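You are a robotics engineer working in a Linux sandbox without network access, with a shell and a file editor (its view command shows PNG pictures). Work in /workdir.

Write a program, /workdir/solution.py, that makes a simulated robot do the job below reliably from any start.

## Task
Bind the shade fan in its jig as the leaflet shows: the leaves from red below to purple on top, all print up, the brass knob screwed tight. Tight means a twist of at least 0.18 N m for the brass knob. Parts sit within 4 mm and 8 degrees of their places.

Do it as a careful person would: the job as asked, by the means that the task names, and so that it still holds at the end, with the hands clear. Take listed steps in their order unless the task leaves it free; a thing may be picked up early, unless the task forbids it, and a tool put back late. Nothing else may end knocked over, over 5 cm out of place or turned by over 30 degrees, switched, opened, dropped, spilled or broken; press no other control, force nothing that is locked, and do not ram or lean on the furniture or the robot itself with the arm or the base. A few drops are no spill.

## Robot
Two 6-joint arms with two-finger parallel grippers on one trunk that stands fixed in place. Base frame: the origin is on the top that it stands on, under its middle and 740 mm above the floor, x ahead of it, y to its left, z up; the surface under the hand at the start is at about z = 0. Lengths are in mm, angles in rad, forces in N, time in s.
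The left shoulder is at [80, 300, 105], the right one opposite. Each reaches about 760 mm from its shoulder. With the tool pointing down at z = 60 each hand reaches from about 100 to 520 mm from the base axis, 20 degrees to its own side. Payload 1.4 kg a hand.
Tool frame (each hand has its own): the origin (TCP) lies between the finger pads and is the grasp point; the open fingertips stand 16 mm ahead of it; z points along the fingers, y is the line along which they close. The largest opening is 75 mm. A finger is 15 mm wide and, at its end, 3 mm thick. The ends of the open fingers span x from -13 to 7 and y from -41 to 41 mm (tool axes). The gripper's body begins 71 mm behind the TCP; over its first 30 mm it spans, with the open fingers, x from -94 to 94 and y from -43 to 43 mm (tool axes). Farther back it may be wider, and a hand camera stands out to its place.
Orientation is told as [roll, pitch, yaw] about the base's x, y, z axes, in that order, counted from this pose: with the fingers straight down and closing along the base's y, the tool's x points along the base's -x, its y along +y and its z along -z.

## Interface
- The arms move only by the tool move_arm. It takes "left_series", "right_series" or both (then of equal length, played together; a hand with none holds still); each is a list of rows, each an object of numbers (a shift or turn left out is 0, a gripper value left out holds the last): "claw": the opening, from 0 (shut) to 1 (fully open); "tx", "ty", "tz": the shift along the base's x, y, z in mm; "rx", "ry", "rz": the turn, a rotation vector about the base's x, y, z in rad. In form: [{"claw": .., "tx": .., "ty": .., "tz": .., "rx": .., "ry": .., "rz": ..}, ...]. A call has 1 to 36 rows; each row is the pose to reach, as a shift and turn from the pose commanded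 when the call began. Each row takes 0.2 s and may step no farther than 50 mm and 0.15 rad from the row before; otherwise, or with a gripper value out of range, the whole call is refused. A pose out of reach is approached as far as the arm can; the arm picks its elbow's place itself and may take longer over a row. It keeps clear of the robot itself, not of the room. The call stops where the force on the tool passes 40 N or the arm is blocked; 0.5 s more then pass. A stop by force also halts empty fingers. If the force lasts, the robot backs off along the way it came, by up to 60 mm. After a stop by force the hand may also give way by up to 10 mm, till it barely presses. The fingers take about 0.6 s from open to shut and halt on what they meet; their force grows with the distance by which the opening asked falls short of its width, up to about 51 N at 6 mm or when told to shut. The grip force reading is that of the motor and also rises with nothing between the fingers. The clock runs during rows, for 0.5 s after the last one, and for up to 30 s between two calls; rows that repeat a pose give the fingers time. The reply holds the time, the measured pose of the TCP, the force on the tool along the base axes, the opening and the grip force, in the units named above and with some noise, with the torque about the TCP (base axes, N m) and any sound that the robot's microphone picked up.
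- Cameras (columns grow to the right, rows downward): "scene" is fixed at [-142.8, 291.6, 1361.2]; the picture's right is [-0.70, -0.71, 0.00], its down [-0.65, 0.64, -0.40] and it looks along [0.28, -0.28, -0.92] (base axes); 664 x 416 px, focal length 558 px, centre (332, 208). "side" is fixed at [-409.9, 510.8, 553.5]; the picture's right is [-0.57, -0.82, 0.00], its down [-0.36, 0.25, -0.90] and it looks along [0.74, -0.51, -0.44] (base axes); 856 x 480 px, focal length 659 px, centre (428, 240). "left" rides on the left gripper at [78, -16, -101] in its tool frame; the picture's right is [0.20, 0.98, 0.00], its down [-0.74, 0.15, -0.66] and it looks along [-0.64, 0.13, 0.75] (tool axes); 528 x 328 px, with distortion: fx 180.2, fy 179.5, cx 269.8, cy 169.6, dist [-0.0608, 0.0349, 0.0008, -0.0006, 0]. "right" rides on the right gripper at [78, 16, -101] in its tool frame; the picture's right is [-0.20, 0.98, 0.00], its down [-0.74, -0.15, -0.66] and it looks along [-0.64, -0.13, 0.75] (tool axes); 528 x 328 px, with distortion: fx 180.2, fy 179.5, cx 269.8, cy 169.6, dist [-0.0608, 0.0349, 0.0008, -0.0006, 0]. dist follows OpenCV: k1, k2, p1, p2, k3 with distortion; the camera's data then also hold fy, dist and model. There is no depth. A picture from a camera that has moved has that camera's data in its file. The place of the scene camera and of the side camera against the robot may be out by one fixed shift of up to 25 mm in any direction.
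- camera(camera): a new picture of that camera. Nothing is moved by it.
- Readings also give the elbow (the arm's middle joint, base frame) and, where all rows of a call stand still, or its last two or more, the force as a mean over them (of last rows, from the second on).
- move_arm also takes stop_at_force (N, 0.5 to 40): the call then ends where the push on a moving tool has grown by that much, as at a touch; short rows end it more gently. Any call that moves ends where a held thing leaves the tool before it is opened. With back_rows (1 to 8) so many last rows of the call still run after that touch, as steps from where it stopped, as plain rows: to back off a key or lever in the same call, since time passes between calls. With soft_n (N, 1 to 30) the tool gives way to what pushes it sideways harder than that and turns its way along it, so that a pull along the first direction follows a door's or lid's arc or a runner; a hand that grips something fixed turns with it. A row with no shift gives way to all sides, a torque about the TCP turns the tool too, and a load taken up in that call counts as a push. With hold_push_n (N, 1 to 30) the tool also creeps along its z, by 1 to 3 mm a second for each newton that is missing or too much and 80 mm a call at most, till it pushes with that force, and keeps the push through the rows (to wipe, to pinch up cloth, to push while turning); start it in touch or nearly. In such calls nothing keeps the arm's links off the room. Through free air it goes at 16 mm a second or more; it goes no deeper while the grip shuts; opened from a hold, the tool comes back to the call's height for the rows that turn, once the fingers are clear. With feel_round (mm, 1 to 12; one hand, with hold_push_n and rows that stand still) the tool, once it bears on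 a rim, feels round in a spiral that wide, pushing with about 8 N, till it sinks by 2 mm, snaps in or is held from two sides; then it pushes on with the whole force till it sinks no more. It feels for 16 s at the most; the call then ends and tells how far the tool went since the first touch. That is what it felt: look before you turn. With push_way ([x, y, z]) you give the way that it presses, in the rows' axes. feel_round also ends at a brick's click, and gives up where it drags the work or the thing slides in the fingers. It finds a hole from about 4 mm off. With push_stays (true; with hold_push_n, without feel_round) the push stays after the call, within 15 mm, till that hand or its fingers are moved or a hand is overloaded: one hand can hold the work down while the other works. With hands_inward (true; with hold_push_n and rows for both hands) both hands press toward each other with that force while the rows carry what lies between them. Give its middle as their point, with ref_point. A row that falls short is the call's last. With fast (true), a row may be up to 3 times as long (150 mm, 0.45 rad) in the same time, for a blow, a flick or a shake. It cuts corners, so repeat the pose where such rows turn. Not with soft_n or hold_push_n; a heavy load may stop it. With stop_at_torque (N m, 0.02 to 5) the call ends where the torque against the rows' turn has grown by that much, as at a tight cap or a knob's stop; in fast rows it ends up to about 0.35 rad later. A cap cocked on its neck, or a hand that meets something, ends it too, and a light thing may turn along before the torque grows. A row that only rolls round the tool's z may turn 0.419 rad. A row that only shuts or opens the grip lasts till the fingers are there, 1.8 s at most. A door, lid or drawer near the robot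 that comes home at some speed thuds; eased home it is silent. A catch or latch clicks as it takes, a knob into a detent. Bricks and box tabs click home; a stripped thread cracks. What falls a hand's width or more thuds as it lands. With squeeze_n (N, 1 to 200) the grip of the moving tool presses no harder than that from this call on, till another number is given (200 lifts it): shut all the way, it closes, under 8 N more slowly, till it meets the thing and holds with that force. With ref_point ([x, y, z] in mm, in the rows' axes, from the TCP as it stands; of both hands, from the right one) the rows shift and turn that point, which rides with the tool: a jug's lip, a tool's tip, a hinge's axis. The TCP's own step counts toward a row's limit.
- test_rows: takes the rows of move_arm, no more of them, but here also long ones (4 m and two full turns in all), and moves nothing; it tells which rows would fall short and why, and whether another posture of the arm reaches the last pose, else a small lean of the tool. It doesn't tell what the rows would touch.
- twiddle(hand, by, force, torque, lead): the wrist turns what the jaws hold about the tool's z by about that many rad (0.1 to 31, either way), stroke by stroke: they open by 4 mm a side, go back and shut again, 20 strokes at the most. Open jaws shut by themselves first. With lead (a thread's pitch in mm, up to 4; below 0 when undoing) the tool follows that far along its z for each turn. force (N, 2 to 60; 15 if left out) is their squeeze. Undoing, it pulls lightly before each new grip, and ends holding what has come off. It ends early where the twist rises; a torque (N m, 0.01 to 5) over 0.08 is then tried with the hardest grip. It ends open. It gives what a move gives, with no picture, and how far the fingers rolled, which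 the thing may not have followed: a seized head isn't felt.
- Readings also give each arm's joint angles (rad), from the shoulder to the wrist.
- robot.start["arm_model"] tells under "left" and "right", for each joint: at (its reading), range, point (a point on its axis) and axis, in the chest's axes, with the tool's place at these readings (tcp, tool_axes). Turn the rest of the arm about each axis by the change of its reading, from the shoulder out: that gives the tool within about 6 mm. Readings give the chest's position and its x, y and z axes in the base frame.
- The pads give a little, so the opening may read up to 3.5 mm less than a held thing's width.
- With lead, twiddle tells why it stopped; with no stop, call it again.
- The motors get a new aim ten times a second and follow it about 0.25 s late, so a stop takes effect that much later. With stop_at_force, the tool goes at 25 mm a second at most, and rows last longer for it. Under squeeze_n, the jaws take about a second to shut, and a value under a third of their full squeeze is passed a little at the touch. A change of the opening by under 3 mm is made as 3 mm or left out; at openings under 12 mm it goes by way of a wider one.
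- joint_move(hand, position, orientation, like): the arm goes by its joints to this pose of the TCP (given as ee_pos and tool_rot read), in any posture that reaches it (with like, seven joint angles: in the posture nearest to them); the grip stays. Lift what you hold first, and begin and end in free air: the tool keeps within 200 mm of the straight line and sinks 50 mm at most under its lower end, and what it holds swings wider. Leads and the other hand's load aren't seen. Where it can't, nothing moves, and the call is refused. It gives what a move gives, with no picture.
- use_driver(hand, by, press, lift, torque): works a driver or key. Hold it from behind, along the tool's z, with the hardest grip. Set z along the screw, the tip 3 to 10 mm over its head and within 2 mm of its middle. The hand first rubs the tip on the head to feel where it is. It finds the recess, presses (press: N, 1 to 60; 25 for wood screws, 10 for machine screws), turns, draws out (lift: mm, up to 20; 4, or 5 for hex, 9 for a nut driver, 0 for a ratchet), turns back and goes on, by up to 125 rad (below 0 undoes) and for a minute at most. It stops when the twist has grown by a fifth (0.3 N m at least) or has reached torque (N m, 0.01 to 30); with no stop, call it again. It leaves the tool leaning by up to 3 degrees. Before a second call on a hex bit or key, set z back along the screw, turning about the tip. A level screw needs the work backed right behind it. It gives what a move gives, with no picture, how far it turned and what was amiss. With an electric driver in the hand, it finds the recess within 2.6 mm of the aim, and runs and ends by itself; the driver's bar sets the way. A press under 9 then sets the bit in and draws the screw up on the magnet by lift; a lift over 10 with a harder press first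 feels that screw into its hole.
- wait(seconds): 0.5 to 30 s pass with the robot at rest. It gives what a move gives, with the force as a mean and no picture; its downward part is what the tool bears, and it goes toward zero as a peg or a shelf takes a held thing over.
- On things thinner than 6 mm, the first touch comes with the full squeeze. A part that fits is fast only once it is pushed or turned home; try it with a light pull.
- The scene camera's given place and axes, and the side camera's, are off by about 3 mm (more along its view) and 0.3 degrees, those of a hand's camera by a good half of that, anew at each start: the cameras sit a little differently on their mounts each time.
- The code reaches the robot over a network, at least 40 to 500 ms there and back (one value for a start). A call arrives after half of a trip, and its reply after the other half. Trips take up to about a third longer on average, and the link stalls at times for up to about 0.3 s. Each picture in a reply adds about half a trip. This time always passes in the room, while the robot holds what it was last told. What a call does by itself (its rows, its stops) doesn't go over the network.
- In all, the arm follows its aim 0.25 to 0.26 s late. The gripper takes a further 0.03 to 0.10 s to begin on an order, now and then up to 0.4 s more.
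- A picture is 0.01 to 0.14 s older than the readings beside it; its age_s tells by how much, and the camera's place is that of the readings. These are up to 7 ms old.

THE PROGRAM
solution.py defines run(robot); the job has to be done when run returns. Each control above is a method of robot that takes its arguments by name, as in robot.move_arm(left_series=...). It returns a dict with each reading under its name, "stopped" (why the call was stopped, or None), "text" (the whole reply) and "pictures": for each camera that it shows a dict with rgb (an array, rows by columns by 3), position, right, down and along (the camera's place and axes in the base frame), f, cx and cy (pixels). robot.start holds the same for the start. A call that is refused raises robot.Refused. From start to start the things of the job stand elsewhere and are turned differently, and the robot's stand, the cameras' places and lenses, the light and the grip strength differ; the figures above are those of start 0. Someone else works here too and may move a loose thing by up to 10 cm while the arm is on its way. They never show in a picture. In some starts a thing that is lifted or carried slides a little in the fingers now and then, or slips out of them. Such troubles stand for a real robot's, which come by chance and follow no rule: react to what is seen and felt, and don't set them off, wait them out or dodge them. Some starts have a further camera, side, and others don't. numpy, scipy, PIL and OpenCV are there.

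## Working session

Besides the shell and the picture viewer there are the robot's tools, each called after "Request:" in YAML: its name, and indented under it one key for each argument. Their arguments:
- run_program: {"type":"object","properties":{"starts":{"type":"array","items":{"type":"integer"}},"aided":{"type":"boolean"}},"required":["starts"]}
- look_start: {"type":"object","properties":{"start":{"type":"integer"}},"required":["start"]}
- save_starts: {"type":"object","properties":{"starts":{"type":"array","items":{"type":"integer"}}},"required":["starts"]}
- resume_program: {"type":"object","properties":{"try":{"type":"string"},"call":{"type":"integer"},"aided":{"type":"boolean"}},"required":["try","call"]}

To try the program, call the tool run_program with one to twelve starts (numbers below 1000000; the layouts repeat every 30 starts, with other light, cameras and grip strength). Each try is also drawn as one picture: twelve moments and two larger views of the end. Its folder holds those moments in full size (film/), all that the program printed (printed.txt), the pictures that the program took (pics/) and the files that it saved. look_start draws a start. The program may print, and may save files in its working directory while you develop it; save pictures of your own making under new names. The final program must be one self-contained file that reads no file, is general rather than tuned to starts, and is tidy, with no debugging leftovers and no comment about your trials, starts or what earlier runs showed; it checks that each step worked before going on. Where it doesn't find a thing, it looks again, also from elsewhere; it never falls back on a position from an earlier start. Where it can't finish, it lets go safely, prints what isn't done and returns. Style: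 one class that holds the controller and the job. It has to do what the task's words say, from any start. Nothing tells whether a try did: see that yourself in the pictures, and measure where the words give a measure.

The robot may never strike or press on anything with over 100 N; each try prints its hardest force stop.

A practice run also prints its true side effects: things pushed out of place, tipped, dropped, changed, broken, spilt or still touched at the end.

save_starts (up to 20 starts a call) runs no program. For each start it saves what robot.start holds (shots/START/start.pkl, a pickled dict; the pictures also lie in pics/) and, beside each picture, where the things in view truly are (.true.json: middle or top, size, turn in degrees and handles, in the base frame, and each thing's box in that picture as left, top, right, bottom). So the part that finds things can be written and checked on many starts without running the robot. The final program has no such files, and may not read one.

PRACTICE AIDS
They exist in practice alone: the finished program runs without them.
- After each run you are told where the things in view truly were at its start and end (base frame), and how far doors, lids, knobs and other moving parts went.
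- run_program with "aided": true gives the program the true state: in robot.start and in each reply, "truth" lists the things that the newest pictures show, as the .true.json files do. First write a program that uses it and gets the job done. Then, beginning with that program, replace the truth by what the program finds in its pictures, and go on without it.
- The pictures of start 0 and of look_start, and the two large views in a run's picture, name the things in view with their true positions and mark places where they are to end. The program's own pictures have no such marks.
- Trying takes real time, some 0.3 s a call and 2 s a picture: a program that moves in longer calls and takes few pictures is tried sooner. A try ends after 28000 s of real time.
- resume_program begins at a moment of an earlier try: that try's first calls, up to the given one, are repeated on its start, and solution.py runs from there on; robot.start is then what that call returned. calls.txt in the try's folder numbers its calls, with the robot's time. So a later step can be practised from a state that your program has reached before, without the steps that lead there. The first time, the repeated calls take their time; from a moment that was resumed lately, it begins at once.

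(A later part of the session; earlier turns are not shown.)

```bash
cd /workdir && sed -n 480,800p src/d_job.py
```

```text
        opening = max(34, width_of(name) + 18)
        self.travel(self.places[name] @ grip, opening=75)
        T = self.refind(self.look(), name)
        if self.strain(self.hand, T @ grip) == np.inf or not self.passes(T @ grip):
            raise RuntimeError('the %s cannot be taken like this' % name)
        self.go(shift(z=35) @ T @ grip, opening=opening)
        T = self.refind(self.look(), name, NEAR)
        on_table = T[2, 3] < 8 and name != 'back cover'
        self.poise(shift(z=self.overhang(grip) * on_table) @ T @ grip, 7)
        self.dip(10 if on_table else 7)
        held = inv(T) @ self.tool(self.hand)
        held[:3, 3] -= held[:3, 1] * (held[:3, 1] @ (held[:3, 3] - grip[:3, 3]))
        self.grip(0, squeeze_n=35)
        if abs(self.opening() - width_of(name) + 1) > 2.6:
            raise RuntimeError('the fingers missed the %s' % name)
        self.load, self.held = name, held
        self.rise()
        self.find_load(self.look())

    def let_go(self):
        self.grip(max(34, width_of(self.load) + 18))
        self.load = self.held = None
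        self.rise()

    def put_down(self):
        """Leaves the load where it can be taken anew."""
        for T in self.resting_places():
            on_table = T[2, 3] < 8
            if self.passes(T @ self.held):
                self.travel(T @ self.held)
                self.find_load(self.look())
                self.go(shift(z=25) @ T @ self.held)
                self.go(shift(z=self.overhang(self.held) * on_table - 2) @ T @ self.held, pace=5)
                self.places[self.load] = T
                return self.let_go()
        raise LookupError('there is no room to put the %s down' % self.load)

    # ------------------------------------------------------------ working in the jig

    def survey(self, name, grip):
        """With the empty hand: finds the post, and the jig as it shows from where this thing will go on."""
        seat = shift(z=8) @ self.goal(name, self.hand, grip) @ grip
        self.travel(self.places['jig'] @ seat, opening=75)
        self.refind(self.look(), 'jig')
        if self.layers:
            aside = shift(*(self.post - apply(seat, (30, 0, 12)))[:2], 8) @ seat
            if self.strain(self.hand, self.places['jig'] @ aside) < 45:
                self.go(self.places['jig'] @ aside)
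            view = self.look()
            jig = self.find_top(view)
            tip = fit(view, 'post', lambda eye: post_shape(self.layers, eye), jig @ pose(t=self.post),
                      (.005, .005, .001, 1, 1, .1), (3, 2, 2))
            if tip.share > .5:
                self.post[:2] += .8 * (apply(inv(jig), tip.pose[:3, 3]) - self.post)[:2]
        if name == 'knob':
            return self.survey_stroke(grip)
        self.go(self.places['jig'] @ seat)
        self.refind(self.look(), 'jig', NEAR)

    def survey_stroke(self, grip):
        """With the empty hand: where the tip of the post shows from each part of a stroke that turns the knob."""
        yaws, tips = self.sweep(self.hand, grip), []
        if len(yaws) < 5:
            raise RuntimeError('the hand cannot turn the knob')
        marks = np.linspace(yaws[-1], yaws[0], len(yaws) // 6 + 3)
        for yaw in marks:
            seat = self.places['jig'] @ self.on_post(self.post[2] + 8, yaw) @ grip
            if tips:
                self.go(seat)
            else:
                self.travel(seat, opening=75)
                self.go(self.refind(self.look(), 'jig') @ self.on_post(self.post[2] + 8, yaw) @ grip)
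            tips.append(apply(self.refind(self.look(), 'jig', NEAR), self.post))
        curve = np.polyfit(marks, tips, 2)
        self.stroke = [pose(self.places['jig'][:3, :3] @ turn(UP * yaw), np.polyval(curve, yaw)) for yaw in yaws]

    def approach(self, goal):
        """Brings the load over the jig."""
        self.travel(self.places['jig'] @ goal @ self.held)
        self.find_load(self.look())
        self.go(self.places['jig'] @ shift(z=14) @ goal @ self.held)
        self.watch()

    def check_reach(self):
        if self.placing(self.load, self.hand, self.held) == np.inf:
            raise RuntimeError('the %s has shifted too far in the fingers' % self.load)

    def seat_cover(self):
        """Lowers the back cover between the jig's pins."""
        self.approach(shift(z=self.post[2]))
        marks = np.array([(-64, 0, 0), (60, 0, 0)])
        for height in (72, 42):
            for _ in range(6):
                self.check_reach()
                self.go(self.places['jig'] @ shift(z=height) @ self.held, pace=12, settle=True)
                if abs(apply(self.watch(), marks) - marks)[:, :2].max() < 1.4:
                    break
        self.go(self.places['jig'] @ shift(z=SEAT - 3) @ self.held, pace=6)

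    def align(self, goal, hole, margin):
        """Settles with the load's hole where a dip brings it onto the post; gives its height above the post."""
        target = apply(goal, hole)
        for attempt in range(10):
            self.check_reach()
            point = apply(inv(self.held), hole)
            self.poise(self.places['jig'] @ goal @ self.held, 5, point)
            seen = self.watch()
            off, q = apply(seen, hole) - target, self.joints(self.hand)
            before, after = (apply(inv(self.places['jig']) @ forward(self.arm, p), point)
                             for p in (q, self.dipped(q, off[2] + .5, point)))
            miss = norm((off + after - before)[:2])
            swing = abs(apply(seen, (PINS[0][0], 0, 0))[1]) if self.load != 'knob' else 0
            if miss < margin + .06 * attempt and swing < 1.6 + .06 * attempt and 1.5 < off[2] < 9:
                break
        return off[2]

    def thread(self, goal):
        """Brings the load's hole onto the post, and tries again where it stays on the tip.

        The camera judges distance worst, so a touch on the tip shifts the aim along the line of sight.
        The knob sinks only a little, so it touches beside its hole first."""
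        self.approach(goal)
        sight = apply(goal @ self.held, self.mounts[self.hand][:3, 3]) - self.post
        hole, sunk, nudges, tip = HOLE, 2.4, NUDGES, -.8
        if self.load == 'knob':
            hole, sunk, nudges = np.zeros(3), 1.1, [7 * (goal @ self.held)[:2, 1]] + NUDGES
        for count, nudge in enumerate(nudges):
            aim = shift(*sight * tip / sight[2]) @ goal
            height = self.align(shift(*nudge) @ aim, hole, 2 if norm(nudge) > 5 else .6)
            self.dip(height + 7, apply(inv(self.held), hole))
            height = apply(self.watch(), hole)[2] - self.post[2]
            if height < tip - sunk and norm(nudge) < 5:
                return aim
            if count == 0:
                tip = np.clip(height, -5, 2)
            self.go(shift(z=12) @ forward(self.arm, self.aims[self.hand]), pace=6)
            self.watch()
        raise RuntimeError('the %s does not go onto the post' % self.load)

    def lay_plate(self):
        """Threads a leaf or the front cover and lowers it onto the stack."""
        aim = self.thread(self.goal(self.load, self.hand, self.held))
        low = SEAT + THICK * self.layers + self.overhang(self.held) + 1 - self.post[2]
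        if low < -10:
            start = self.joints(self.hand)
            q = lean_to_reach(self.arm, self.places['jig'] @ shift(z=low) @ aim @ self.held)
            self.move([q + np.clip(3 * (q - start), -abs(STICTION), abs(STICTION))], pace=5)

    def check_plate(self, name, above):
        """Makes sure that this plate lies flat in its place on the stack."""
        place = shift(z=SEAT + THICK * self.layers)
        self.top = None
        for height in (12, 40):
            self.go(self.places['jig'] @ shift(z=height) @ above, opening=75)
            view = self.look()
            jig = fit(view, 'jig', shape_of('jig', self.layers + 1), self.places['jig'], *NEAR)
            found = fit(view, name, shape_of(name), jig.pose @ place, (.04, .03, .02, 2.5, 2, 2.5), (8, 3, 2, 2))
            self.places['jig'], self.places[name] = jig.pose, found.pose
            off = apply(inv(jig.pose) @ found.pose, body_of(name)) - apply(place, body_of(name))
            if jig.share > .5 and is_good(view, name, found) and abs(off[:, :2]).max() < 3.6 and off[:, 2].max() < 2.8:
                return
        raise RuntimeError('the %s does not lie right' % name)

    def route(self, grip, z=0):
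        """Joint angles for a stroke that turns the knob; grip: the tool's pose at the tip of the post."""
        return [lean_to_reach(self.arm, T @ shift(z=z) @ grip) for T in self.stroke]

    def start_knob(self):
        """Sets the knob on the post and gives it its first turn."""
        self.bias = np.clip(apply(inv(self.held), (0, 0, 6))[1], -3.5, 3.5)
        self.thread(self.on_post(self.post[2], yaw_of(inv(self.places['jig']) @ self.stroke[0])))
        route = self.route(inv(self.stroke[0]) @ self.tool(self.hand), -4)
        self.move(route)
        try:
            view = self.look()
            knob = self.find_load(view)
            jig = shift(*(self.stroke[-1] - self.stroke[0])[:3, 3]) @ self.places['jig']
            jig = fit(view, 'jig', self.shape('jig'), jig, *NEAR).pose
            if norm((apply(inv(jig), knob[:3, 3]) - self.post)[:2]) > 4:
                raise RuntimeError('the knob has slid off the post')
        except RuntimeError:
            self.move(route[::-1])
            raise
        self.grip(50)
        self.places.update(jig=jig, knob=knob)
        self.load = self.held = None

    def knob_gap(self):
        """How far the knob stands above the front cover."""
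        view = self.look()
        jig = self.refind(view, 'jig', NEAR)
        found = fit(view, 'knob', knob_shape, jig @ self.on_post(62, 0), (.01, .01, .001, .7, .7, 3), (6, 2, 2))
        self.places['knob'] = found.pose
        x, y, z = apply(inv(jig), found.pose[:3, 3])
        if not is_good(view, 'knob', found) or norm((x, y) - self.post[:2]) > 3:
            raise RuntimeError('the knob is not on the post')
        return z - SEAT - THICK * self.layers

    def tighten(self, route):
        """Turns slowly till the twist is reached; tells whether that came about at once."""
        steps = [a + (b - a) * part for a, b in zip(route, route[1:]) for part in (1 / 3, 2 / 3, 1)][:36]
        self.now = self.robot.move_arm(**self.series(steps), stop_at_torque=TWIST)
        self.aims[self.hand] = self.joints(self.hand) if self.now['stopped'] else steps[-1]
        return bool(self.now['stopped']) and abs(self.joints(self.hand) - route[0])[5] < .9

    def screw_knob(self):
        """Turns the knob down with a light grip that slips at the end, then tight with a firm one."""
        grip = pose(DOWN) @ shift(0, -self.bias, -16)
        self.survey_stroke(grip)
        tips, turned, gaps = -4, 0, [9]
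        while turned < 90:
            gaps.append(self.knob_gap())
            drift = .5 * (apply(self.places['jig'], self.post) - self.stroke[0][:3, 3])
            self.stroke = [shift(*drift) @ T for T in self.stroke]
            firm = max(gaps[-3:]) < .6 or turned > 42
            self.move(self.route(grip, tips + 3 * (turned < 9))[:1], pace=8, settle=True, opening=44)
            self.grip(0, squeeze_n=200 if firm else 12)
            route = self.route(grip, tips)
            turned += STRIDE * (len(route) - 1)
            missed = self.opening() - 2 * KNOB_RADIUS
            if abs(missed) > 2.6:
                tips += 2 * np.sign(missed)
            elif not firm:
                self.move(route[1:])
            elif self.tighten(route):
                self.grip(50)
                self.go(shift(z=12) @ forward(self.arm, self.aims[self.hand]))
                if self.knob_gap() > 3:
                    raise RuntimeError('the knob jams above the cover')
                return
            self.grip(50)
            reached = np.argmin([norm(q - self.aims[self.hand]) for q in route])
            self.move(self.route(grip, 4)[reached::-1])
        raise LookupError('the knob does not get tight')

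    # ------------------------------------------------------------ the whole job

    def fit_in(self, name):
        """One go at a thing; tells whether it is in, or has only been put down within better reach."""
        self.locate(name)
        if name == 'knob' and norm(apply(inv(self.places['jig']), self.places[name][:3, 3]) - self.post + 5 * UP) < 9:
            self.use(max(HANDS, key=lambda hand: len(self.sweep(hand, grip_at((0, 0, 0), 0, 0, 16)))))
            self.screw_knob()
            return True
        grip, direct = self.plan(name)
        if direct:
            self.survey(name, grip)
        self.take(name, grip)
        if not direct or self.placing(name, self.hand, self.held) == np.inf:
            self.put_down()
            return False
        if name == 'knob':
            self.start_knob()
            self.screw_knob()
            return True
        above = self.goal(name, self.hand, grip) @ grip
        self.seat_cover() if name == 'back cover' else self.lay_plate()
        self.places[name] = self.places['jig'] @ shift(z=SEAT + THICK * self.layers)
        self.let_go()
        self.check_plate(name, above)
        del self.places[name]
        self.layers += 1
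        return True

    def recover(self):
        """Gets the hand empty and up in the air."""
        self.top = None
        self.grip(None)
        if self.load and self.opening() < 2.5:
            self.places[self.load] = level(*self.tool(self.hand)[:2, 3], 0, 0)
            self.load = self.held = None
        if self.load:
            self.rise()
            self.put_down()
        else:
            self.grip(min(75, max(34, self.opening() + 14)))
            self.rise()

    def add(self, name):
        self.tried, trouble = [], None
        for _ in range(20):
            try:
                if trouble:
                    self.recover()
                    self.locate('jig')
                trouble = None
                if self.fit_in(name):
                    return
            except (RuntimeError, self.robot.Refused) as error:
                trouble = error
        raise LookupError(trouble or 'the %s cannot be brought to the jig' % name)

    def run(self):
        try:
            self.explore()
            for name in PLATES + ['knob']:
                self.add(name)
        except (LookupError, RuntimeError, self.robot.Refused) as error:
            print('Not done: %s (%s).' % (', '.join((PLATES + ['knob'])[self.layers:]), error))
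        for _ in range(3):
            try:
                self.recover()
                return self.park()
            except (LookupError, RuntimeError, self.robot.Refused) as error:
                print('The hand is not clear yet (%s).' % error)
```

```bash
cd /workdir && cat src/a_geo.py src/b_vis.py
```

```text
from types import SimpleNamespace

import cv2
import numpy as np
from numpy.linalg import inv, norm
from scipy.spatial.transform import Rotation

UP = np.array([0., 0., 1.])
DOWN = np.diag([-1., 1., -1.])


# ---------------------------------------------------------------- poses (4 x 4, mm)

def unit(v):
    return v / np.maximum(norm(v, axis=-1, keepdims=True), 1e-9)


def turn(vector):
    return Rotation.from_rotvec(vector).as_matrix()


def rotation_vector(R):
    return Rotation.from_matrix(R[:3, :3]).as_rotvec()


def pose(R=np.eye(3), t=(0, 0, 0)):
    T = np.eye(4)
    T[:3, :3], T[:3, 3] = R, t
    return T


def shift(x=0, y=0, z=0):
    return pose(t=(x, y, z))


def level(x, y, z, yaw):
    return pose(turn(UP * yaw), (x, y, z))


def yaw_of(T):
    return np.arctan2(T[1, 0], T[0, 0])


def apply(T, points):
    return np.asarray(points, float) @ T[:3, :3].T + T[:3, 3]


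# ---------------------------------------------------------------- arm kinematics

JOINTS = [0, 1, 3, 4, 5, 6]


def make_arm(model, chest):
    """The measures of one arm, worked out from the robot's own model of it."""
    arm = SimpleNamespace(
        at=np.array(model['at'])[JOINTS], range=np.array(model['range'])[JOINTS],
        points=np.array(model['point'])[JOINTS] + chest, axes=unit(np.array(model['axis'])[JOINTS]),
        tool=pose(turn(rotation_vector(np.array(model['tool_axes']).T)), np.array(model['tcp']) + chest))
    tool, points, axes = chain(arm, np.array([0, 0, 1, 1, 1, 0]) * np.pi / 2)
    arm.sign = np.sign([axes[0, 2], axes[4, 0], axes[5, 2]])
    arm.base = points[0, :2]
    arm.shoulder = np.array([points[1, 0] - points[0, 0], points[1, 2]])
    arm.upper = points[2, 2] - points[1, 2]
    arm.fore = (points[3] - points[2])[[0, 2]]
    arm.drop = points[3, 2] - points[4, 2]
    arm.wrist = apply(inv(tool), [points[5, 0], points[5, 1], points[4, 2]])
    return arm


def chain(arm, q):
    """The tool's pose at these joint angles, and a point and the direction of each joint's axis."""
    T, points, axes = np.eye(4), [], []
    for point, axis, R in zip(arm.points, arm.axes, turn(arm.axes * (q - arm.at)[:, None])):
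        points.append(apply(T, point))
        axes.append(T[:3, :3] @ axis)
        T = T @ pose(R, point - R @ point)
    return T @ arm.tool, np.array(points), np.array(axes)


def forward(arm, q):
    return chain(arm, q)[0]


def inverse(arm, T):
    """Joint angles for a pose of the tool, whatever their limits."""
    wrist = apply(T, arm.wrist)
    out = wrist[:2] - arm.base
    heading = np.arctan2(out[1], out[0])
    c, s = unit(out)
    M = np.array([[c, s, 0], [-s, c, 0], [0, 0, 1]]) @ T[:3, :3] @ DOWN
    pitch, side, roll = np.arctan2(M[0, 2], M[2, 2]), -np.arcsin(M[1, 2]), np.arctan2(M[1, 0], M[1, 1])
    r = norm(out) + arm.drop * np.sin(pitch) - arm.shoulder[0]
    z = wrist[2] + arm.drop * np.cos(pitch) - arm.shoulder[1]
    fore = norm(arm.fore)
    cosine = np.clip((r * r + z * z - arm.upper ** 2 - fore ** 2) / (2 * arm.upper * fore), -1, 1)
    bend = np.arccos(cosine)
    lift = np.arctan2(r, z) - np.arctan2(fore * np.sin(bend), arm.upper + fore * cosine)
    elbow = bend + np.pi / 2 - np.arctan2(*arm.fore)
    return np.array([arm.sign[0] * heading, lift, elbow, pitch + np.pi - lift - elbow,
                     np.pi / 2 + arm.sign[1] * side, arm.sign[2] * roll])


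def slack(arm, q):
    """How far the nearest joint is from an end of its range, or the elbow from being straight."""
    straight = np.pi / 2 - np.arctan2(*arm.fore)
    return min((q - arm.range[:, 0]).min(), (arm.range[:, 1] - q).min(), q[2] - straight - .3)


def lean_to_reach(arm, T):
    """Joint angles for this pose, with the fingers leaning outward as far as the wrist needs it."""
    out = unit(T[:2, 3] - arm.base)
    for lean in np.arange(0, .9, .03):
        q = inverse(arm, pose(turn(lean * np.array([out[1], -out[0], 0])) @ T[:3, :3], T[:3, 3]))
        if q[3] < arm.range[3, 1] - .05 and slack(arm, np.r_[q[:5], 0]) > .04:
            break
    return np.clip(q, arm.range[:, 0] + .04, arm.range[:, 1] - .04)


# ---------------------------------------------------------------- pictures

def make_view(picture):
    """A picture with its camera; free marks the pixels that nothing known covers."""
    u, _, vt = np.linalg.svd(np.array([picture['right'], picture['down'], picture['along']], float))
    image = np.asarray(picture['rgb'], np.float32)
    free = np.zeros(image.shape[:2], np.uint8)
    free[3:-3, 3:-3] = 1
    pixels = image[:2 * len(image) // 3:4, ::4].reshape(-1, 3)
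    top = pixels.max(1)
    grey = pixels[(np.ptp(pixels, axis=1) < .25 * top) & (top > 90) & (top < 250)]
    return SimpleNamespace(
        image=image, free=free, pose=pose((u @ vt).T, picture['position']),
        focal=np.array([picture['f'], picture.get('fy', picture['f'])]),
        centre=np.array([picture['cx'], picture['cy']]) - .5, lens=np.array(picture.get('dist', [0] * 5), float),
        grey=np.median(grey, 0) if len(grey) > 50 else np.full(3, 170, np.float32))


def project(view, points):
    Q = (points - view.pose[:3, 3]) @ view.pose[:3, :3]
    z = np.maximum(Q[..., 2], 1e-3)
    x, y = Q[..., 0] / z, Q[..., 1] / z
    r = x * x + y * y
    k1, k2, p1, p2 = view.lens[:4]
    g = 1 + r * (k1 + r * k2)
    uv = np.stack([x * g + 2 * p1 * x * y + p2 * (r + 2 * x * x), y * g + p1 * (r + 2 * y * y) + 2 * p2 * x * y], -1)
    return np.clip(uv * view.focal + view.centre, -2e4, 2e4)


def sample(view, uv):
    uv = uv.astype(np.float32)
    found = cv2.remap(view.image, uv[..., 0], uv[..., 1], cv2.INTER_CUBIC, borderMode=cv2.BORDER_REPLICATE)
    return np.clip(found, 1, 255)


def sees(view, uv):
    rows, columns = view.free.shape
    return view.free[np.clip(uv[..., 1] + .5, 0, rows - 1).astype(int),
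                     np.clip(uv[..., 0] + .5, 0, columns - 1).astype(int)] > 0


def cover(view, corners, margin=2):
    """Marks as covered what lies behind the convex body with these corners."""
    corners = np.asarray(corners, float)
    parts = np.linspace(0, .5, 5)[:, None, None, None]
    uv = project(view, (corners[:, None] * parts + corners * (1 - parts)).reshape(-1, 3))
    hull = cv2.convexHull(np.round(uv).astype(np.int32))
    cv2.fillConvexPoly(view.free, hull, 0)
    cv2.polylines(view.free, [hull], True, 0, 2 * margin)


def corners_of(low, high):
    return np.array([(x, y, z) for x in (low[0], high[0]) for y in (low[1], high[1]) for z in (low[2], high[2])], float)


FINGER = np.array([(7, 0, 16), (-5, 0, 16), (7, 3, 16), (-5, 3, 16), (7, 0, -62), (5, 25, -60), (-45, 0, -27),
                   (-90, 0, -52)], float)
PALM = corners_of((-90, -75, -75), (2, 75, -58))


def cover_gripper(view, tool, opening):
    for side in (1, -1):
        cover(view, apply(tool, (FINGER + (0, opening / 2, 0)) * (1, side, 1)))
    cover(view, apply(tool, PALM))


def cover_arm(view, arm, q):
    tool, points, _ = chain(arm, q)
    joints = [np.r_[arm.base, 0], points[1], points[2], points[3], apply(tool, arm.wrist)]
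    for a, b in zip(joints, joints[1:]):
        cover(view, np.r_[corners_of(a - 32, a + 32), corners_of(b - 32, b + 32)])
    cover(view, apply(tool, np.r_[corners_of((-95, -45, -130), (100, 45, -60)), corners_of((-5, -41, 0), (7, 41, 16))]))


# ---------------------------------------------------------------- shapes of the things
# A shape is an array of edge points: place (3), direction (3) and kind. An outline has the thing on its left.

STEP, OUTLINE, PRINTED = range(3)
LENGTH, WIDTH, THICK = 160, 42, 4
HOLE = np.array([-64.4, 0, 0])
POST = 45
SEAT = 22
PINS = [(60, 25.8, 64.5), (60, -25.8, 64.5), (-49.8, 25.8, 34), (-49.8, -25.8, 34), (84.8, 0, 34), (-84.8, 0, 34)]
KNOB_RADIUS, KNOB_HEIGHT = 13.7, 13
LEAVES = ['red', 'orange', 'yellow', 'green', 'teal', 'blue', 'purple']
PLATES = ['back cover'] + LEAVES + ['front cover']
TOPS = {'knob': KNOB_HEIGHT, 'jig': 12}


def line(a, b, step=3, kind=STEP, margin=1.5):
    a, b = np.array(a, float), np.array(b, float)
    length = norm(b - a)
    parts = np.linspace(margin, length - margin, max(2, int(length / step)))[:, None] / length
    return np.c_[a + (b - a) * parts, np.tile(np.r_[unit(b - a), kind], (len(parts), 1))]


def ring(centre, radius, count, kind=STEP):
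    a = np.arange(count) * 2 * np.pi / count
    return np.c_[centre + radius * np.c_[np.cos(a), np.sin(a), 0 * a], -np.sin(a), np.cos(a), 0 * a, kind + 0 * a]


def rectangle(x0, x1, y, heights, step=3, kind=STEP):
    """Edges of a rectangle, each at its own height; None leaves one out."""
    c = [(x1, -y), (x1, y), (x0, y), (x0, -y)]
    return [line(c[i] + (z,), c[(i + 1) % 4] + (z,), step, kind) for i, z in enumerate(heights) if z is not None]


def facing(x, y, eye):
    """How far the eye stands out beyond each side of a block, as a slope."""
    return np.array([eye[0] - x, eye[1] - y, -eye[0] - x, -eye[1] - y]) / max(eye[2], 1)


def rod(x, y, radius, z0, z1, eye, step=2.5):
    way = eye[:2] - (x, y)
    if norm(way) < 3 * radius:
        return []
    angles = np.arctan2(way[1], way[0]) + np.array([1, -1]) * np.arccos(radius / norm(way))
    sides = [(x + radius * np.cos(a), y + radius * np.sin(a)) for a in angles]
    return [line(s + (z0,), s + (z1,), step, margin=.5) for s in sides]


def unhidden(edges, low, high, eye):
    """The edge points whose line to the eye passes clear of a block."""
    edges = np.concatenate(edges)
    way = eye - edges[:, :3] + 1e-6
    a, b = (np.array(low) - edges[:, :3]) / way, (np.array(high) - edges[:, :3]) / way
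    return edges[np.maximum(np.minimum(a, b).max(1), 0) >= np.maximum(a, b).min(1)]


def plate_shape(name, eye):
    heights = np.where(facing(LENGTH / 2, WIDTH / 2, eye) > 0, 0, THICK)
    edges = rectangle(-LENGTH / 2, LENGTH / 2, WIDTH / 2, heights, kind=OUTLINE)
    edges += edges[::2]
    if name == 'back cover':
        edges += rod(HOLE[0], 0, 2.8, THICK + 1, POST - 2, eye, 2) + [ring(HOLE + UP * POST, 1.9, 10)]
    else:
        edges += [ring(HOLE + UP * THICK, 3.6, 20)]
    if 'cover' not in name:
        edges += rectangle(-48.8, -26.2, 18.3, [THICK] * 4)
        edges += rectangle(-22, 77, 16.3, [None, THICK, None, THICK], 4, PRINTED)
    return np.concatenate(edges)


def jig_shape(layers, top, eye):
    """The jig with so many plates in it; top is the pose of the uppermost one, where that is known."""
    slopes = facing(107.6, 42.65, eye)
    edges = rectangle(-107.6, 107.6, 42.65, [11.8 if s < .05 or s > .2 else None for s in slopes], kind=OUTLINE)
    edges += rectangle(-107.6, 107.6, 42.65, [.5 if s > .05 else None for s in slopes])
    for x, y, height in PINS:
        edges += [ring((x, y, height), 2, 10)] + rod(x, y, 3.9, 14, height - 4, eye)
    if not layers:
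        return np.concatenate(edges + rectangle(-77.4, 77.4, 12.5, [SEAT] * 4))
    edges = unhidden(edges, (-82, -23, SEAT), (82, 23, SEAT + THICK * layers + 1), eye)
    if top is None:
        return edges
    plate = seen_from(inv(top), shape_of(PLATES[layers - 1]))(eye)
    plate[plate[:, 6] == OUTLINE, 6] = STEP
    return np.r_[edges, plate]


def post_shape(layers, eye):
    return np.concatenate([ring((0, 0, 0), 2, 14)] + rod(0, 0, 2.8, THICK * layers + 1 - POST, -2, eye, 1.5))


def knob_shape(eye):
    foot = ring((0, 0, 0), KNOB_RADIUS, 32)
    foot = foot[foot[:, :2] @ eye[:2] > KNOB_RADIUS * (KNOB_RADIUS + .25 * eye[2])]
    return np.concatenate([ring((0, 0, KNOB_HEIGHT), KNOB_RADIUS, 40), foot]
                          + rod(0, 0, KNOB_RADIUS, 1, KNOB_HEIGHT - 1, eye, 2))


def shape_of(name, layers=0, top=None):
    if name == 'jig':
        return lambda eye: jig_shape(layers, top, eye)
    return knob_shape if name == 'knob' else lambda eye: plate_shape(name, eye)


def seen_from(frame, shape):
    """The same shape, told in another frame."""
    def moved(eye):
        edges = shape(apply(frame, eye))
        return np.c_[apply(inv(frame), edges[:, :3]), edges[:, 3:6] @ frame[:3, :3], edges[:, 6]]
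    return moved


def blocks_of(name, layers=0):
    """The thing as upright blocks, its main body first: middle, half length, half width and height."""
    if name == 'knob':
        return [(0, 0, KNOB_RADIUS, KNOB_RADIUS, KNOB_HEIGHT)]
    if name == 'jig':
        return ([(0, 0, 107.6, 42.5, TOPS['jig']), (0, 0, LENGTH / 2, WIDTH / 2, SEAT + THICK * layers)]
                + [(x, y, 4, 4, top) for x, y, top in PINS + [(HOLE[0], 0, SEAT + POST)]])
    return [(0, 0, LENGTH / 2, WIDTH / 2, THICK)] + [(HOLE[0], 0, 3, 3, POST)] * (name == 'back cover')


def body_of(name):
    _, _, x, y, top = blocks_of(name)[0]
    return corners_of((-x, -y, 0), (x, y, top))


# ---------------------------------------------------------------- fitting a shape to a picture

HUES = dict(red=-1, orange=25, yellow=48, green=140, teal=180, blue=223, purple=271, jig=33, knob=43)


def tint(view, colours, name):
    """How much of a thing's own colour these colours have, in light or shade."""
    r, g, b = np.moveaxis((colours + 12) / view.grey, -1, 0)
    light = (r + g + b) / 3
    chroma = (r - (g + b) / 2 + .866j * (g - b)) / (1.5 * light)
    if name not in HUES:
        return np.log(light) * (.6 if name == 'back cover' else -.4) - 1.5 * abs(chroma)
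    chroma = chroma * np.exp(-1j * np.radians(HUES[name]))
    return chroma.real - 1.5 * abs(chroma.imag)


def edge_offers(view, name, edges, T, reach):
    """For each edge point: its pixel, its normal, and the offsets and weights of what may be its edge along that."""
    points = apply(T, edges[:, :3])
    uv = project(view, points)
    along = unit(project(view, points + .1 * edges[:, 3:6] @ T[:3, :3].T) - uv)
    normal = np.c_[-along[:, 1], along[:, 0]]
    offsets = np.arange(-reach - 2.5, reach + 2.51, .5)
    grid = uv[:, None] + normal[:, None] * offsets[:, None]
    profile = sum(sample(view, grid + along[:, None] * k) for k in (-1, 0, 1)) / 3

    def at(values, pixels):
        return values[:, 4 + int(2 * pixels):len(offsets) - 4 + int(2 * pixels)]

    light, own = profile.mean(2), tint(view, profile, name)
    step = norm(at(profile, .5) - at(profile, -.5), axis=2)
    strength = np.minimum(step, .6 * norm(at(profile, 2) - at(profile, -2), axis=2))
    printed = edges[:, 6] == PRINTED
    step[printed] = (at(light, 1.5) + at(light, -1.5) - 2 * at(light, 0))[printed]
    strength[printed] = 2.5 * np.maximum(np.minimum(at(light, 1.5), at(light, -1.5)) - at(light, 0), 0)[printed]
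    weight = strength ** 2 / (strength ** 2 + (5 + .04 * at(light, 0)) ** 2)
    outline = edges[:, 6] == OUTLINE
    weight[outline] *= np.clip(.3 + 10 * (at(own, -1.5) - at(own, 1.5)), .1, 1)[outline]
    before, here, after = step[:, :-2], step[:, 1:-1], step[:, 2:]
    weight = weight[:, 1:-1] * ((here > before) & (here >= after) & sees(view, grid[:, 5:-5]))
    exact = offsets[5:-5] + .25 * (before - after) / np.minimum(before - 2 * here + after, -1e-6)
    best = np.argsort(-weight, axis=1)[:, :2 + reach // 2]
    return uv, normal, np.take_along_axis(exact, best, 1).clip(-99, 99), np.take_along_axis(weight, best, 1)


def likeliest(J, offsets, weights, sure, back, reach):
    """Searches all small changes of pose for the one that brings most edge points onto an edge."""
    chance = np.random.default_rng(0)
    places = np.arange(-reach - 1, reach + 1.01, .5)
    changes = chance.normal(size=(1500, 6)) / np.sqrt(np.diag(sure)) - back
    changes[:300] = .3 * chance.normal(size=(300, 6)) / np.sqrt(np.diag(sure))
    for blur in np.geomspace(max(1, reach / 5), .7, 6):
        worth = (weights[..., None] * np.exp(-.5 * ((places - offsets[..., None]) / blur) ** 2)).max(1)
        cells = np.clip(2 * (changes @ J.T - places[0]) + .5, 0, len(places) - 1).astype(int)
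        value = worth[np.arange(len(J)), cells].sum(1) - ((changes + back) ** 2 @ np.diag(sure))
        best = changes[np.argsort(-value)[:40]]
        steps = np.linalg.cholesky(inv(3 * J.T @ J / len(J) / blur ** 2 + 4 * sure))
        changes = np.r_[best, np.repeat(best, 12, 0) + chance.normal(size=(480, 6)) @ steps.T]
    return best[0]


def fit(view, name, shape, guess, spread, reaches=(12, 5, 2, 2)):
    """The pose at which a shape's edges lie on the picture's. spread: how far off the guess may be, in its axes."""
    T, axes, sure = guess, guess[:3, :3], np.diag(1 / np.array(spread, float) ** 2)
    for reach in reaches:
        edges = shape(apply(inv(T), view.pose[:3, 3]))
        edges = edges[sees(view, project(view, apply(T, edges[:, :3])))]
        if len(edges) < 12:
            return SimpleNamespace(pose=guess, score=-np.inf, share=0)
        uv, normal, offsets, weights = edge_offers(view, name, edges, T, reach)
        points, rows = apply(T, edges[:, :3]), np.arange(len(edges))
        slope = np.stack([((project(view, points + .1 * e) - uv) * normal).sum(1) * 10 for e in np.eye(3)], 1)
        J = np.c_[np.cross(points - T[:3, 3], slope) @ axes, slope @ axes]
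        back = np.r_[rotation_vector(inv(guess) @ T), apply(inv(guess), T[:3, 3])]
        change = likeliest(J, offsets, weights, sure, back, reach) if reach > 2 else np.zeros(6)
        for scale in (1.2, .9, .7, .7):
            misses = offsets - (J @ change)[:, None]
            trusts = weights / (1 + (misses / scale) ** 2) ** 2
            best = trusts.argmax(1)
            trust = 1.5 * trusts[rows, best]
            H = J.T @ (J * trust[:, None]) + sure
            change = np.linalg.solve(H, J.T @ (trust * offsets[rows, best]) - sure @ back)
        T = pose(turn(axes @ change[:3]) @ T[:3, :3], T[:3, 3] + axes @ change[3:])
    hits = weights[rows, best] * np.exp(-.5 * (misses[rows, best] / .7) ** 2)
    tall = hits[edges[:, 2] > 13.5]
    return SimpleNamespace(pose=T, score=(2 * hits - 1).sum(), share=hits.mean(), count=hits.sum(),
                           tall=(tall.sum() + 2) / (len(tall) + 2), uv=uv, hits=hits,
                           edges=edges, miss=misses[rows, best], J=J)
```

```bash
cd /workdir && cat src/c_find.py src/x_dev.py src/x_run.py lib.py; ls runs
```

```text
# ---------------------------------------------------------------- searching a picture

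CELL = 4
FAINTEST = {'orange': .2, 'yellow': .13, 'jig': .04, 'back cover': 0, 'front cover': -.2, 'knob': .05}


def plan_view(view, low, high, z):
    """The picture as a map of the level plane at this height: its colours, and which cells are seen."""
    x, y = np.meshgrid(np.arange(low[0], high[0], CELL), np.arange(low[1], high[1], CELL), indexing='ij')
    points = np.stack([x, y, z + 0 * x], -1)
    uv = project(view, points)
    ahead = unit(points - view.pose[:3, 3]) @ view.pose[:3, 2] > .4
    return sample(view, uv), sees(view, uv) & ahead


def patch(x0, x1, y0, y1, across=2):
    along = round((x1 - x0) / 14) + 1
    return np.array([(x, y) for x in np.linspace(x0, x1, along) for y in np.linspace(y0, y1, across)])


def zones_of(name):
    """Where a thing shows its own colour, where that has ended, and where it bears white marks."""
    if name == 'knob':
        circle = ring(np.zeros(3), 1, 16)[:, :2]
        return np.split(8 * circle, 2), np.split(23 * circle, 8), []
    x, y = (107, 42) if name == 'jig' else (LENGTH / 2, WIDTH / 2)
    around = [patch(10 - x, x - 10, side, side, 1) for side in (y + 8, -y - 8)]
    around += [patch(end, end, 10 - y, y - 10, 3) for end in (x + 8, -x - 8)]
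    if name == 'front cover':
        return ([patch(-52, -34, -12, 12, 3), patch(-74, -74, -12, 12), patch(72, 72, -12, 12, 3)], around,
                [patch(start, start + 16, -8, 8, 4) for start in (-16, 10, 36)])
    if name in ('jig', 'back cover'):
        return [patch(x * a, x * b, 9 - y, y - 9) for a, b in ((-.9, -.4), (-.25, .25), (.4, .9))], around, []
    return ([patch(-72, -57, -13, 13), patch(-16, 20, -12, 12), patch(36, 72, -12, 12)], around,
            2 * [patch(-42, -33, -12, 12, 3)])


def candidates(view, name, low, high, z, count=4):
    """The level poses on this plane at which the picture looks most like the thing, each with a score up to 1."""
    pad = 32
    colours, seen = plan_view(view, np.array(low) - CELL * pad, np.array(high) + CELL * pad, z)
    own, white = tint(view, colours, name), tint(view, colours, 'back cover')
    light = np.log(((colours + 12) / view.grey).mean(2))
    if name == 'knob':
        own = own.clip(0) + .6 * light.clip(0)
    grain = np.sqrt(cv2.blur((light - cv2.blur(light, (3, 3))) ** 2, (2, 2)).clip(0))
    layers = np.float32([own, white, light, grain, np.ones_like(own)] * seen[None])
    rows, columns = np.array(own.shape) - 2 * pad
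    inside, around, marks = zones_of(name)
    best, best_yaw = np.zeros((2, rows, columns), np.float32)
    for yaw in np.radians(np.arange(0, 1 if name == 'knob' else 360 if marks else 180, 5)):
        def means(zone):
            cells = np.round(zone @ turn(UP * yaw)[:2, :2].T / CELL).astype(int) + pad
            total = sum(layers[:, i:i + rows, j:j + columns] for i, j in cells)
            share = np.where(total[4] > .4 * len(cells), total[4], np.nan)
            return SimpleNamespace(**dict(zip(('own', 'white', 'light', 'grain'), total[:4] / share)))

        parts, borders, prints = ([means(zone) for zone in zones] for zones in (inside, around, marks))
        body = np.fmax(parts[0].own, parts[-1].own)
        cues = [(part.own - FAINTEST.get(name, .08)) / .15 for part in parts]
        cues += [(body - border.own) / .17 for border in borders]
        if name == 'front cover':
            cues += [np.minimum((mark.grain - parts[0].grain) / .1, (mark.white + .2) / .15) for mark in prints]
            cues += [np.minimum((mark.light - parts[0].light) / .3, (mark.light + .3) / .3) for mark in prints]
        else:
            cues += [np.minimum(mark.white - parts[0].white, mark.white + .25) / .2 for mark in prints]
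        if name == 'knob':
            cues += 2 * [1.3 - np.ptp([border.white for border in borders], axis=0) / .2]
        cues = np.nan_to_num(cues, nan=.25)
        score = np.exp(2 * np.log(cues.clip(.03, 1) + .02 * cues.clip(0, 3)).mean(0))
        best_yaw[score > best] = yaw
        best = np.maximum(best, score)
    found = []
    for _ in range(count):
        i, j = np.unravel_index(best.argmax(), best.shape)
        place = level(low[0] + CELL * i, low[1] + CELL * j, z - TOPS.get(name, THICK), best_yaw[i, j])
        found.append((best[i, j], place))
        cv2.circle(best, (int(j), int(i)), 10, 0, -1)
    return found


def has_colour(view, name, T):
    """Whether the thing at this pose shows its own colour."""
    zone = np.concatenate(zones_of(name)[0])
    uv = project(view, apply(T, np.c_[zone, np.full(len(zone), TOPS.get(name, THICK))]))
    uv = uv[sees(view, uv)]
    if len(uv) < 3:
        return False
    colours = sample(view, uv[None])[0]
    own = tint(view, colours, name)
    if name in LEAVES and max(LEAVES, key=lambda leaf: np.percentile(tint(view, colours, leaf), 70)) != name:
        return False
    if name == 'knob':
        own = np.maximum(own, tint(view, colours, 'back cover'))
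    return np.percentile(own, 70) > (-.15 if 'cover' in name else .06)


def is_good(view, name, found):
    return (found.share > .55 and found.tall > .42 and found.count > (15 if name == 'knob' else 40)
            and has_colour(view, name, found.pose))


def hints(view, name, layers, low, high, z=14, count=4):
    """Candidates for a thing; a jig that holds plates is sought by the uppermost one."""
    if name != 'jig' or not layers:
        return candidates(view, name, low, high, z, count)
    found = candidates(view, PLATES[layers - 1], low, high, SEAT + THICK * layers, count)
    return [(score, level(*T[:2, 3], 0, yaw_of(T))) for score, T in found]


def recognise(view, name, guess, layers=0, top=None, reach=130):
    """Searches the picture round a guess for a thing, however it lies; gives its pose or None."""
    def starts():
        yield guess
        for z in (14, 42, 68)[:1 if name == 'jig' else 3]:
            for score, T in hints(view, name, layers, guess[:2, 3] - reach, guess[:2, 3] + reach, z, 2):
                if score > .12:
                    yield T

    shape, best, highest = shape_of(name, layers, top), None, 18 if name == 'jig' else 80
    ends = [level(0, 0, 0, yaw) for yaw in ((0, np.pi) if name in ('jig', 'back cover') else (0,))]
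    changes = [shift(x) for x in (0, 22, -22)]
    if name in PLATES:
        changes += [pose(turn(lean)) for lean in np.array([(5, 0, 0), (-5, 0, 0), (10, 0, 0), (-10, 0, 0), (0, 4, 0), (0, -4, 0)]) / 20]
    for T in starts():
        for change in changes:
            for end in ends:
                found = fit(view, name, shape, T @ change @ end, (.08, .07, .08, 9, 9, 8), (16, 6, 2, 2))
                found = fit(view, name, shape, found.pose, (.08, .05, .04, 4, 4, 4), (6, 2, 2))
                if is_good(view, name, found) and -18 < found.pose[2, 3] < highest and (not best or found.score > best.score):
                    best = found
            if best and best.share > .76:
                return best.pose
        if best and best.share > .65:
            break
    return best and best.pose


def occupied(view, low, high):
    """A map of where something other than the bare table shows, and of where the picture shows anything."""
    colours, seen = plan_view(view, low, high, 0)
    colours = (colours + 12) / view.grey
    light = np.log(colours.mean(2))
    hue = cv2.blur(colours / colours.mean(2, keepdims=True), (2, 2))
    busy = (np.ptp(hue, axis=2) > .14) | (abs(light - cv2.medianBlur(np.float32(light), 5)) > .12)
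    busy |= np.hypot(*np.gradient(light)) > .07
    _, labels, measures, _ = cv2.connectedComponentsWithStats(np.uint8(busy & seen))
    busy &= seen & (measures[labels, cv2.CC_STAT_AREA] > 20)
    disc = cv2.getStructuringElement(cv2.MORPH_ELLIPSE, (11, 11))
    return cv2.morphologyEx(np.uint8(busy), cv2.MORPH_CLOSE, disc) > 0, seen

import pickle,time
np.set_printoptions(suppress=True,linewidth=220,precision=1)
def six(T): return np.r_[T[:3,3],np.degrees(Rotation.from_matrix(T[:3,:3]).as_euler('xyz'))]
def overlay(view,fits,name=None,scale=2):
    im=view.image[:,:,::-1].astype(np.uint8)
    im=cv2.resize(im,None,fx=scale,fy=scale,interpolation=cv2.INTER_CUBIC)
    for f in fits:
        for p,h in zip(getattr(f,'uv',[]),getattr(f,'hits',[])):
            cv2.circle(im,tuple(np.round(((p+.5)*scale-.5)*8).astype(int)),8,(0,255,0) if h>.3 else (255,0,255),-1,cv2.LINE_AA,3)
    if name: cv2.imwrite(name,im)
    return im

import traceback,copy
_fit=fit;DEV=None
def fit(view,name,shape,guess,spread,reaches=(12,5,2,2)):
    f=_fit(view,name,shape,guess,spread,reaches)
    if DEV is not None and hasattr(view,'d'):
        view.d['fits'].append(dict(name=name,guess=guess,spread=spread,reaches=reaches,pose=f.pose,score=f.score,share=f.share,uv=getattr(f,'uv',[]),hits=getattr(f,'hits',[])))
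        DEV.note('      fit',name,f.pose,'d',inv(guess)@f.pose,'%.0f %.2f %.2f'%(f.score,f.share,getattr(f,'tall',0)))
    return f
STATE=('aims','mounts','hand','parked','places','scene_shift','bare','clutter','layers','top','stroke','post','load','held','tried','bias')
class Dev(FanBinder):
    def __init__(s,robot):
        s.f=open('log.txt','w');s.rec=[];s.n=0;s.truth={};s.events=[];s.states={}
        outer=s
        class R:
            start=robot.start;Refused=robot.Refused
            def __getattr__(_,k):
                def f(**a):
                    outer.n+=1
                    r=getattr(robot,k)(**a)
                    if r.get('stopped'): outer.note('STOPPED',k,r['stopped'])
                    if k=='test_rows':
                        x=r.get(outer.hand+' hand would fall short')
                        if x: outer.note('   short',outer.hand,str(x)[:160])
                    else:
                        x=[l for l in r['text'].split('\n') if not l.startswith(('left_','right_','chest','clock','taken','stopped')) and 'joints allow' not in l]
                        if x and k!='camera': outer.note('TEXT',k,str(x)[:200])
                    if k=='camera':
                        outer.pic=r['pictures'][a['camera']]
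                        outer.seen={t['name'].replace(' shade leaf','').replace('binding ','').replace('brass ',''):t for t in r.get('truth',[])};outer.truth.update(outer.seen)
                    return r
                return f
        if robot.start['clock']>0:
            st=pickle.load(open('/workdir/resume.pkl','rb'))
            s.robot,s.now=R(),robot.start;s.__dict__.update(st)
        else: super().__init__(R())
    def note(s,*w):
        print(s.n,'%.0f'%s.now['clock'],*[six(x) if getattr(x,'shape',0)==(4,4) else '%.2f'%x if isinstance(x,float) else x for x in w],file=s.f,flush=True)
    def tr(s,name):
        t=s.seen.get(name);return '' if not t else 'TRUE %s %s tilt %s z %s'%(t['centre'],t.get('yaw'),t.get('tilt'),t.get('foot_top_z'))
    def record(s,v,hand):
        v.d=dict(n=s.n,hand=hand,tool=getattr(v,'tool',None),pose=v.pose,opening=s.opening(),q={h:s.joints(h) for h in HANDS},layers=s.layers,load=s.load,held=s.held,fits=[],truth=s.seen,places=dict(s.places))
        s.rec.append(v.d);return v
    def look(s): return s.record(super().look(),s.hand)
    def overview(s,p=None): return super().overview(p) if p else s.record(super().overview(),'scene')
    def explore(s):
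        if s.clutter is None:
            super().explore();s.note('PLACES',s.scene_shift[:2,3],{k:tuple(np.round(six(T)[[0,1,5]]).astype(int).tolist()) for k,T in s.places.items()})
    def add(s,name):
        if name=='knob' or PLATES.index(name)>=s.layers: super().add(name)
    def locate(s,name):
        super().locate(name);s.note('LOCATED',name,s.hand,s.places[name],s.tr(name))
    def plan(s,name):
        g,d=super().plan(name);s.note('PLAN',name,s.hand,g,d);return g,d
    def take(s,name,grip):
        super().take(name,grip);s.note('TOOK',name,s.opening(),inv(grip)@s.held)
    def put_down(s):
        n=s.load;super().put_down();s.note('PUT',n,s.places[n]);s.events.append('put '+n)
    def survey(s,name,grip):
        super().survey(name,grip);s.note('  post',s.post)
    def watch(s):
        T=super().watch();s.note('  watch',s.load,apply(T,(0,0,0) if s.load=='knob' else HOLE)-s.post,T,'held',s.held,s.now[s.hand+'_ft_force'],s.tr('knob') if s.load=='knob' else '');return T
    def dip(s,depth,point=(0,0,0)):
        super().dip(depth,point);s.note('  DIP',depth,s.now[s.hand+'_ft_force'])
    def survey_stroke(s,g):
        super().survey_stroke(g);s.note('STROKE',len(s.stroke),[T[:3,3]-s.stroke[0][:3,3] for T in s.stroke[::5]])
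    def thread(s,g):
        n=s.n;g=super().thread(g);s.note('THREADED',s.load,s.n-n);return g
    def check_plate(s,name,above):
        try: super().check_plate(name,above)
        finally: s.note('CHECK',name,inv(s.places['jig'])@s.places[name],s.tr(name))
    def knob_gap(s):
        g=super().knob_gap();s.note('KNOB',g,s.tr('knob'),s.tr('jig'));return g
    def grip(s,o,**k):
        if s.layers==9 and o==50: s.note('  END',s.now[s.hand+'_moment'],s.now[s.hand+'_ft_force'],s.opening())
        super().grip(o,**k)
    def tighten(s,route):
        m=s.now[s.hand+'_moment'];r=super().tighten(route);s.note('TIGHTEN',r,s.opening(),float(abs(s.joints(s.hand)-route[0])[5]),m,s.now[s.hand+'_moment']);return r
    def fit_in(s,name):
        s.states[s.n]=copy.deepcopy({k:getattr(s,k) for k in STATE+('arms',)})
        s.note('BEGIN',name)
        try: return super().fit_in(name)
        except Exception as e:
            s.note('TROUBLE',name,repr(e),'@',[f.name for f in traceback.extract_tb(e.__traceback__)][2:]);s.events.append('%s: %s'%(name,str(e)[:50]));raise
    def recover(s):
        try: super().recover()
        except Exception as e: s.note('TROUBLE recover',repr(e));raise
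def run(robot):
    global DEV
    s=DEV=Dev(robot)
    try: s.run()
    finally:
        pickle.dump(s.rec,open('rec.pkl','wb'));pickle.dump(s.states,open('states.pkl','wb'))
        print('layers',s.layers,s.events[:6])
import pickle,glob,os
for _f in('a_geo','b_vis','c_find','x_dev'): exec(open(f'/workdir/src/{_f}.py').read())
from mont import mont
def rec(run): return {v.n:v for v in pickle.load(open(glob.glob(f'/workdir/runs/{run}/rec.pkl')[0],'rb'))}
def rect(v,T,x0,x1,y0,y1,z,k=6,gamma=1):
    X,Y=np.meshgrid(np.arange(x0,x1,1/k),np.arange(y1,y0,-1/k))
    im=sample(v,project(v,apply(T,np.stack([X,Y,0*X+z],-1))))
    im=(255*(im/255)**gamma).astype(np.uint8)[:,:,::-1].copy()
    for x in range(int(x0)//10*10+10,int(x1),10):
        cv2.line(im,(int((x-x0)*k),0),(int((x-x0)*k),6 if x else 14),(255,0,0))
    for y in range(int(y0)//10*10+10,int(y1),10):
        cv2.line(im,(0,int((y1-y)*k)),(6 if y else 14,int((y1-y)*k)),(255,0,0))
    return im
if os.path.exists('/workdir/v/a.png'): os.remove('/workdir/v/a.png')
from dev import load
def recs(run):
    R=pickle.load(open(f'/workdir/runs/{run}/rec.pkl','rb'))
    fs=sorted(f for f in glob.glob(f'/workdir/runs/{run}/pics/*.png') if '/000_' not in f)
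    fs.sort(key=lambda f:int(f.split('/')[-1].split('_')[0]))
    for d,f in zip(R[::-1],fs[::-1]): d['file']=f
    return R
def view_of(run,d,mask=True):
    p=load(d['file']);v=make_view(p);v.tool=d.get('tool');v.d=d
    if mask and d.get('hand') in('left','right'): cover_gripper(v,v.tool,d['opening'])
    return v
def show(run,ns,box=(150,0,400,230),cols=4,scale=1.6,dots=True,gamma=.8):
    D={d['n']:d for d in recs(run)};ims=[]
    for n in ns:
        v=view_of(run,D[n]);v.image=255*(v.image/255)**gamma
        im=overlay(v,[SimpleNamespace(**f) for f in D[n]['fits']] if dots else [],scale=scale)
        ims.append(im[int(box[1]*scale):int(box[3]*scale),int(box[0]*scale):int(box[2]*scale)])
    mont(ims,cols,'/workdir/v/a.png',labels=ns)

def nm(t): return {'binding jig':'jig','brass knob':'knob'}.get(t['name'],t['name'].replace(' shade leaf',''))
NAMES=['jig','back cover','red','orange','yellow','green','teal','blue','purple','front cover','knob']
003_start1
004_start0
005_start0
006_start1
006_start14
006_start20
007_start1
007_start17
008_start0
008_start17
009_start0
009_start29
009_start5
010_start0
011_start0
012_start0
013_start0
014_start0
015_start15
015_start29
015_start5
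015_start7
016_start0
016_start15
016_start29
016_start5
016_start7
016_start9
```

```bash
cd /workdir && for s in 0 5 7 9 29; do echo == $s; grep -E "THREADED|TROUBLE|TIGHTEN|PUT" runs/016_start$s/log.txt | cut -c1-150; done; cat t20.py | head -50
```

```text
== 0
102 164 THREADED red 38
138 207 THREADED orange 8
178 253 THREADED yellow 12
218 311 THREADED green 10
266 385 THREADED teal 16
306 431 THREADED blue 12
344 476 THREADED purple 10
399 555 THREADED front cover 26
597 804 TROUBLE knob RuntimeError('the knob does not go onto the post') @ ['start_knob', 'thread', 'thread']
607 821 PUT knob [327.3   5.6   1.2   0.3   0.9   0. ]
735 977 THREADED knob 90
853 1253 TIGHTEN True 26.40 0.13 [-0.01, -0.13, -0.01] [-0.05, -0.08, -0.09]
== 5
117 171 THREADED red 54
157 220 THREADED orange 12
211 286 THREADED yellow 26
249 333 THREADED green 10
296 403 THREADED teal 14
346 464 THREADED blue 22
400 531 THREADED purple 26
444 595 THREADED front cover 12
503 660 THREADED knob 18
615 925 TIGHTEN True 26.70 0.13 [-0.02, 0.0, 0.0] [0.02, 0.04, -0.02]
== 7
93 194 THREADED red 22
130 258 PUT orange [ 294.6 -439.4   15.1   -1.8    2.9  -86.2]
170 323 THREADED orange 18
199 375 PUT yellow [ 140. -640.    0.    0.    0.   15.]
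237 450 THREADED yellow 15
282 529 THREADED green 16
335 618 THREADED teal 24
363 663 PUT blue [ 160. -620.    0.    0.    0.   15.]
403 741 THREADED blue 17
445 811 THREADED purple 14
514 933 THREADED front cover 40
714 1274 TROUBLE knob RuntimeError('the knob does not go onto the post') @ ['start_knob', 'thread', 'thread']
724 1290 PUT knob [ 140. -120.    0.    0.    0.   90.]
792 1394 THREADED knob 30
892 1666 TIGHTEN False 26.30 1.15 [0.0, -0.02, 0.01] [0.01, 0.01, -0.01]
898 1677 TIGHTEN True 26.90 0.04 [-0.04, 0.03, 0.01] [-0.05, 0.02, -0.02]
== 9
42 42 TROUBLE back cover RuntimeError('the back cover cannot be taken like this') @ ['take', 'take']
128 130 PUT red [260. -40.   0.   0.   0.  30.]
162 173 THREADED red 12
202 223 THREADED orange 12
242 272 THREADED yellow 12
270 307 PUT green [ 260.  -40.    0.    0.    0. -150.]
324 382 THREADED green 32
352 416 PUT teal [ 260.  -40.    0.    0.    0. -150.]
383 460 THREADED teal 8
421 505 THREADED blue 10
459 553 THREADED purple 10
487 586 PUT front cover [ 260.  -40.    0.    0.    0. -150.]
520 634 THREADED front cover 11
611 710 THREADED knob 20
787 1061 TIGHTEN True 26.60 0.01 [0.02, 0.0, -0.01] [-0.01, 0.0, 0.02]
== 29
82 119 THREADED red 12
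128 177 THREADED orange 18
172 227 THREADED yellow 16
218 286 THREADED green 18
258 336 THREADED teal 12
304 390 THREADED blue 18
352 448 THREADED purple 20
398 508 THREADED front cover 18
458 580 THREADED knob 20
570 841 TIGHTEN True 26.90 0.11 [-0.02, 0.03, -0.01] [0.01, 0.0, -0.03]
from lib import *
import sys,re
from collections import defaultdict
G=defaultdict(list)
for run in sys.argv[1:]:
    D={d['n']:d for d in recs(run)}
    for l in open(f'runs/{run}/log.txt'):
        m=re.search(r'  watch (.*?) \[(.*?)\]',l)
        if not m or m[1]=='back cover': continue
        d=D[int(l.split()[0])];t=d['truth'];meas=np.array(m[2].split(),float)
        if m[1] not in t or meas[2]<2.5 and m[1]!='knob' or meas[2]>10: continue
        k=t[m[1]];j=t['jig']
        P=np.mean([apply(level(*t[p]['centre'][:2],0,np.radians(t[p]['yaw'])),HOLE) for p in PLATES[:d['layers']] if p in t],0)
        H=np.array(k['centre'])-(0,0,6.5) if m[1]=='knob' else apply(level(*k['centre'][:2],k['centre'][2]-2,np.radians(k['yaw'])),HOLE)
        off=turn(UP*-np.radians(j['yaw']))@(H-P)-(0,0,67)
        J=d['fits'][-1]['pose'];s=apply(inv(J),d['pose'][:3,3])-(-64.4,0,67);s/=s[2]
        u=unit(s[:2]);e=off-meas
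        G[run[-7:],m[1],round(norm(s[:2]),0),int(np.degrees(np.arctan2(u[1],u[0]))/30)].append((e[:2]@u,e[:2]@(-u[1],u[0]),e[2],norm(s[:2])))
C=defaultdict(list)
for k,a in G.items():
    if len(a)<3: continue
    a=np.array(a).mean(0);C['knob' if k[1]=='knob' else 'far' if a[3]>.8 else 'near'].append(a)
    if k[1]=='knob': print(k,a)
for k,a in C.items(): print(k,len(a),'toward cam, across, z, slope: mean',np.mean(a,0),'sd',np.std(a,0),'corr',np.corrcoef(np.array(a)[:,[0,2]].T)[0,1].round(2))
```

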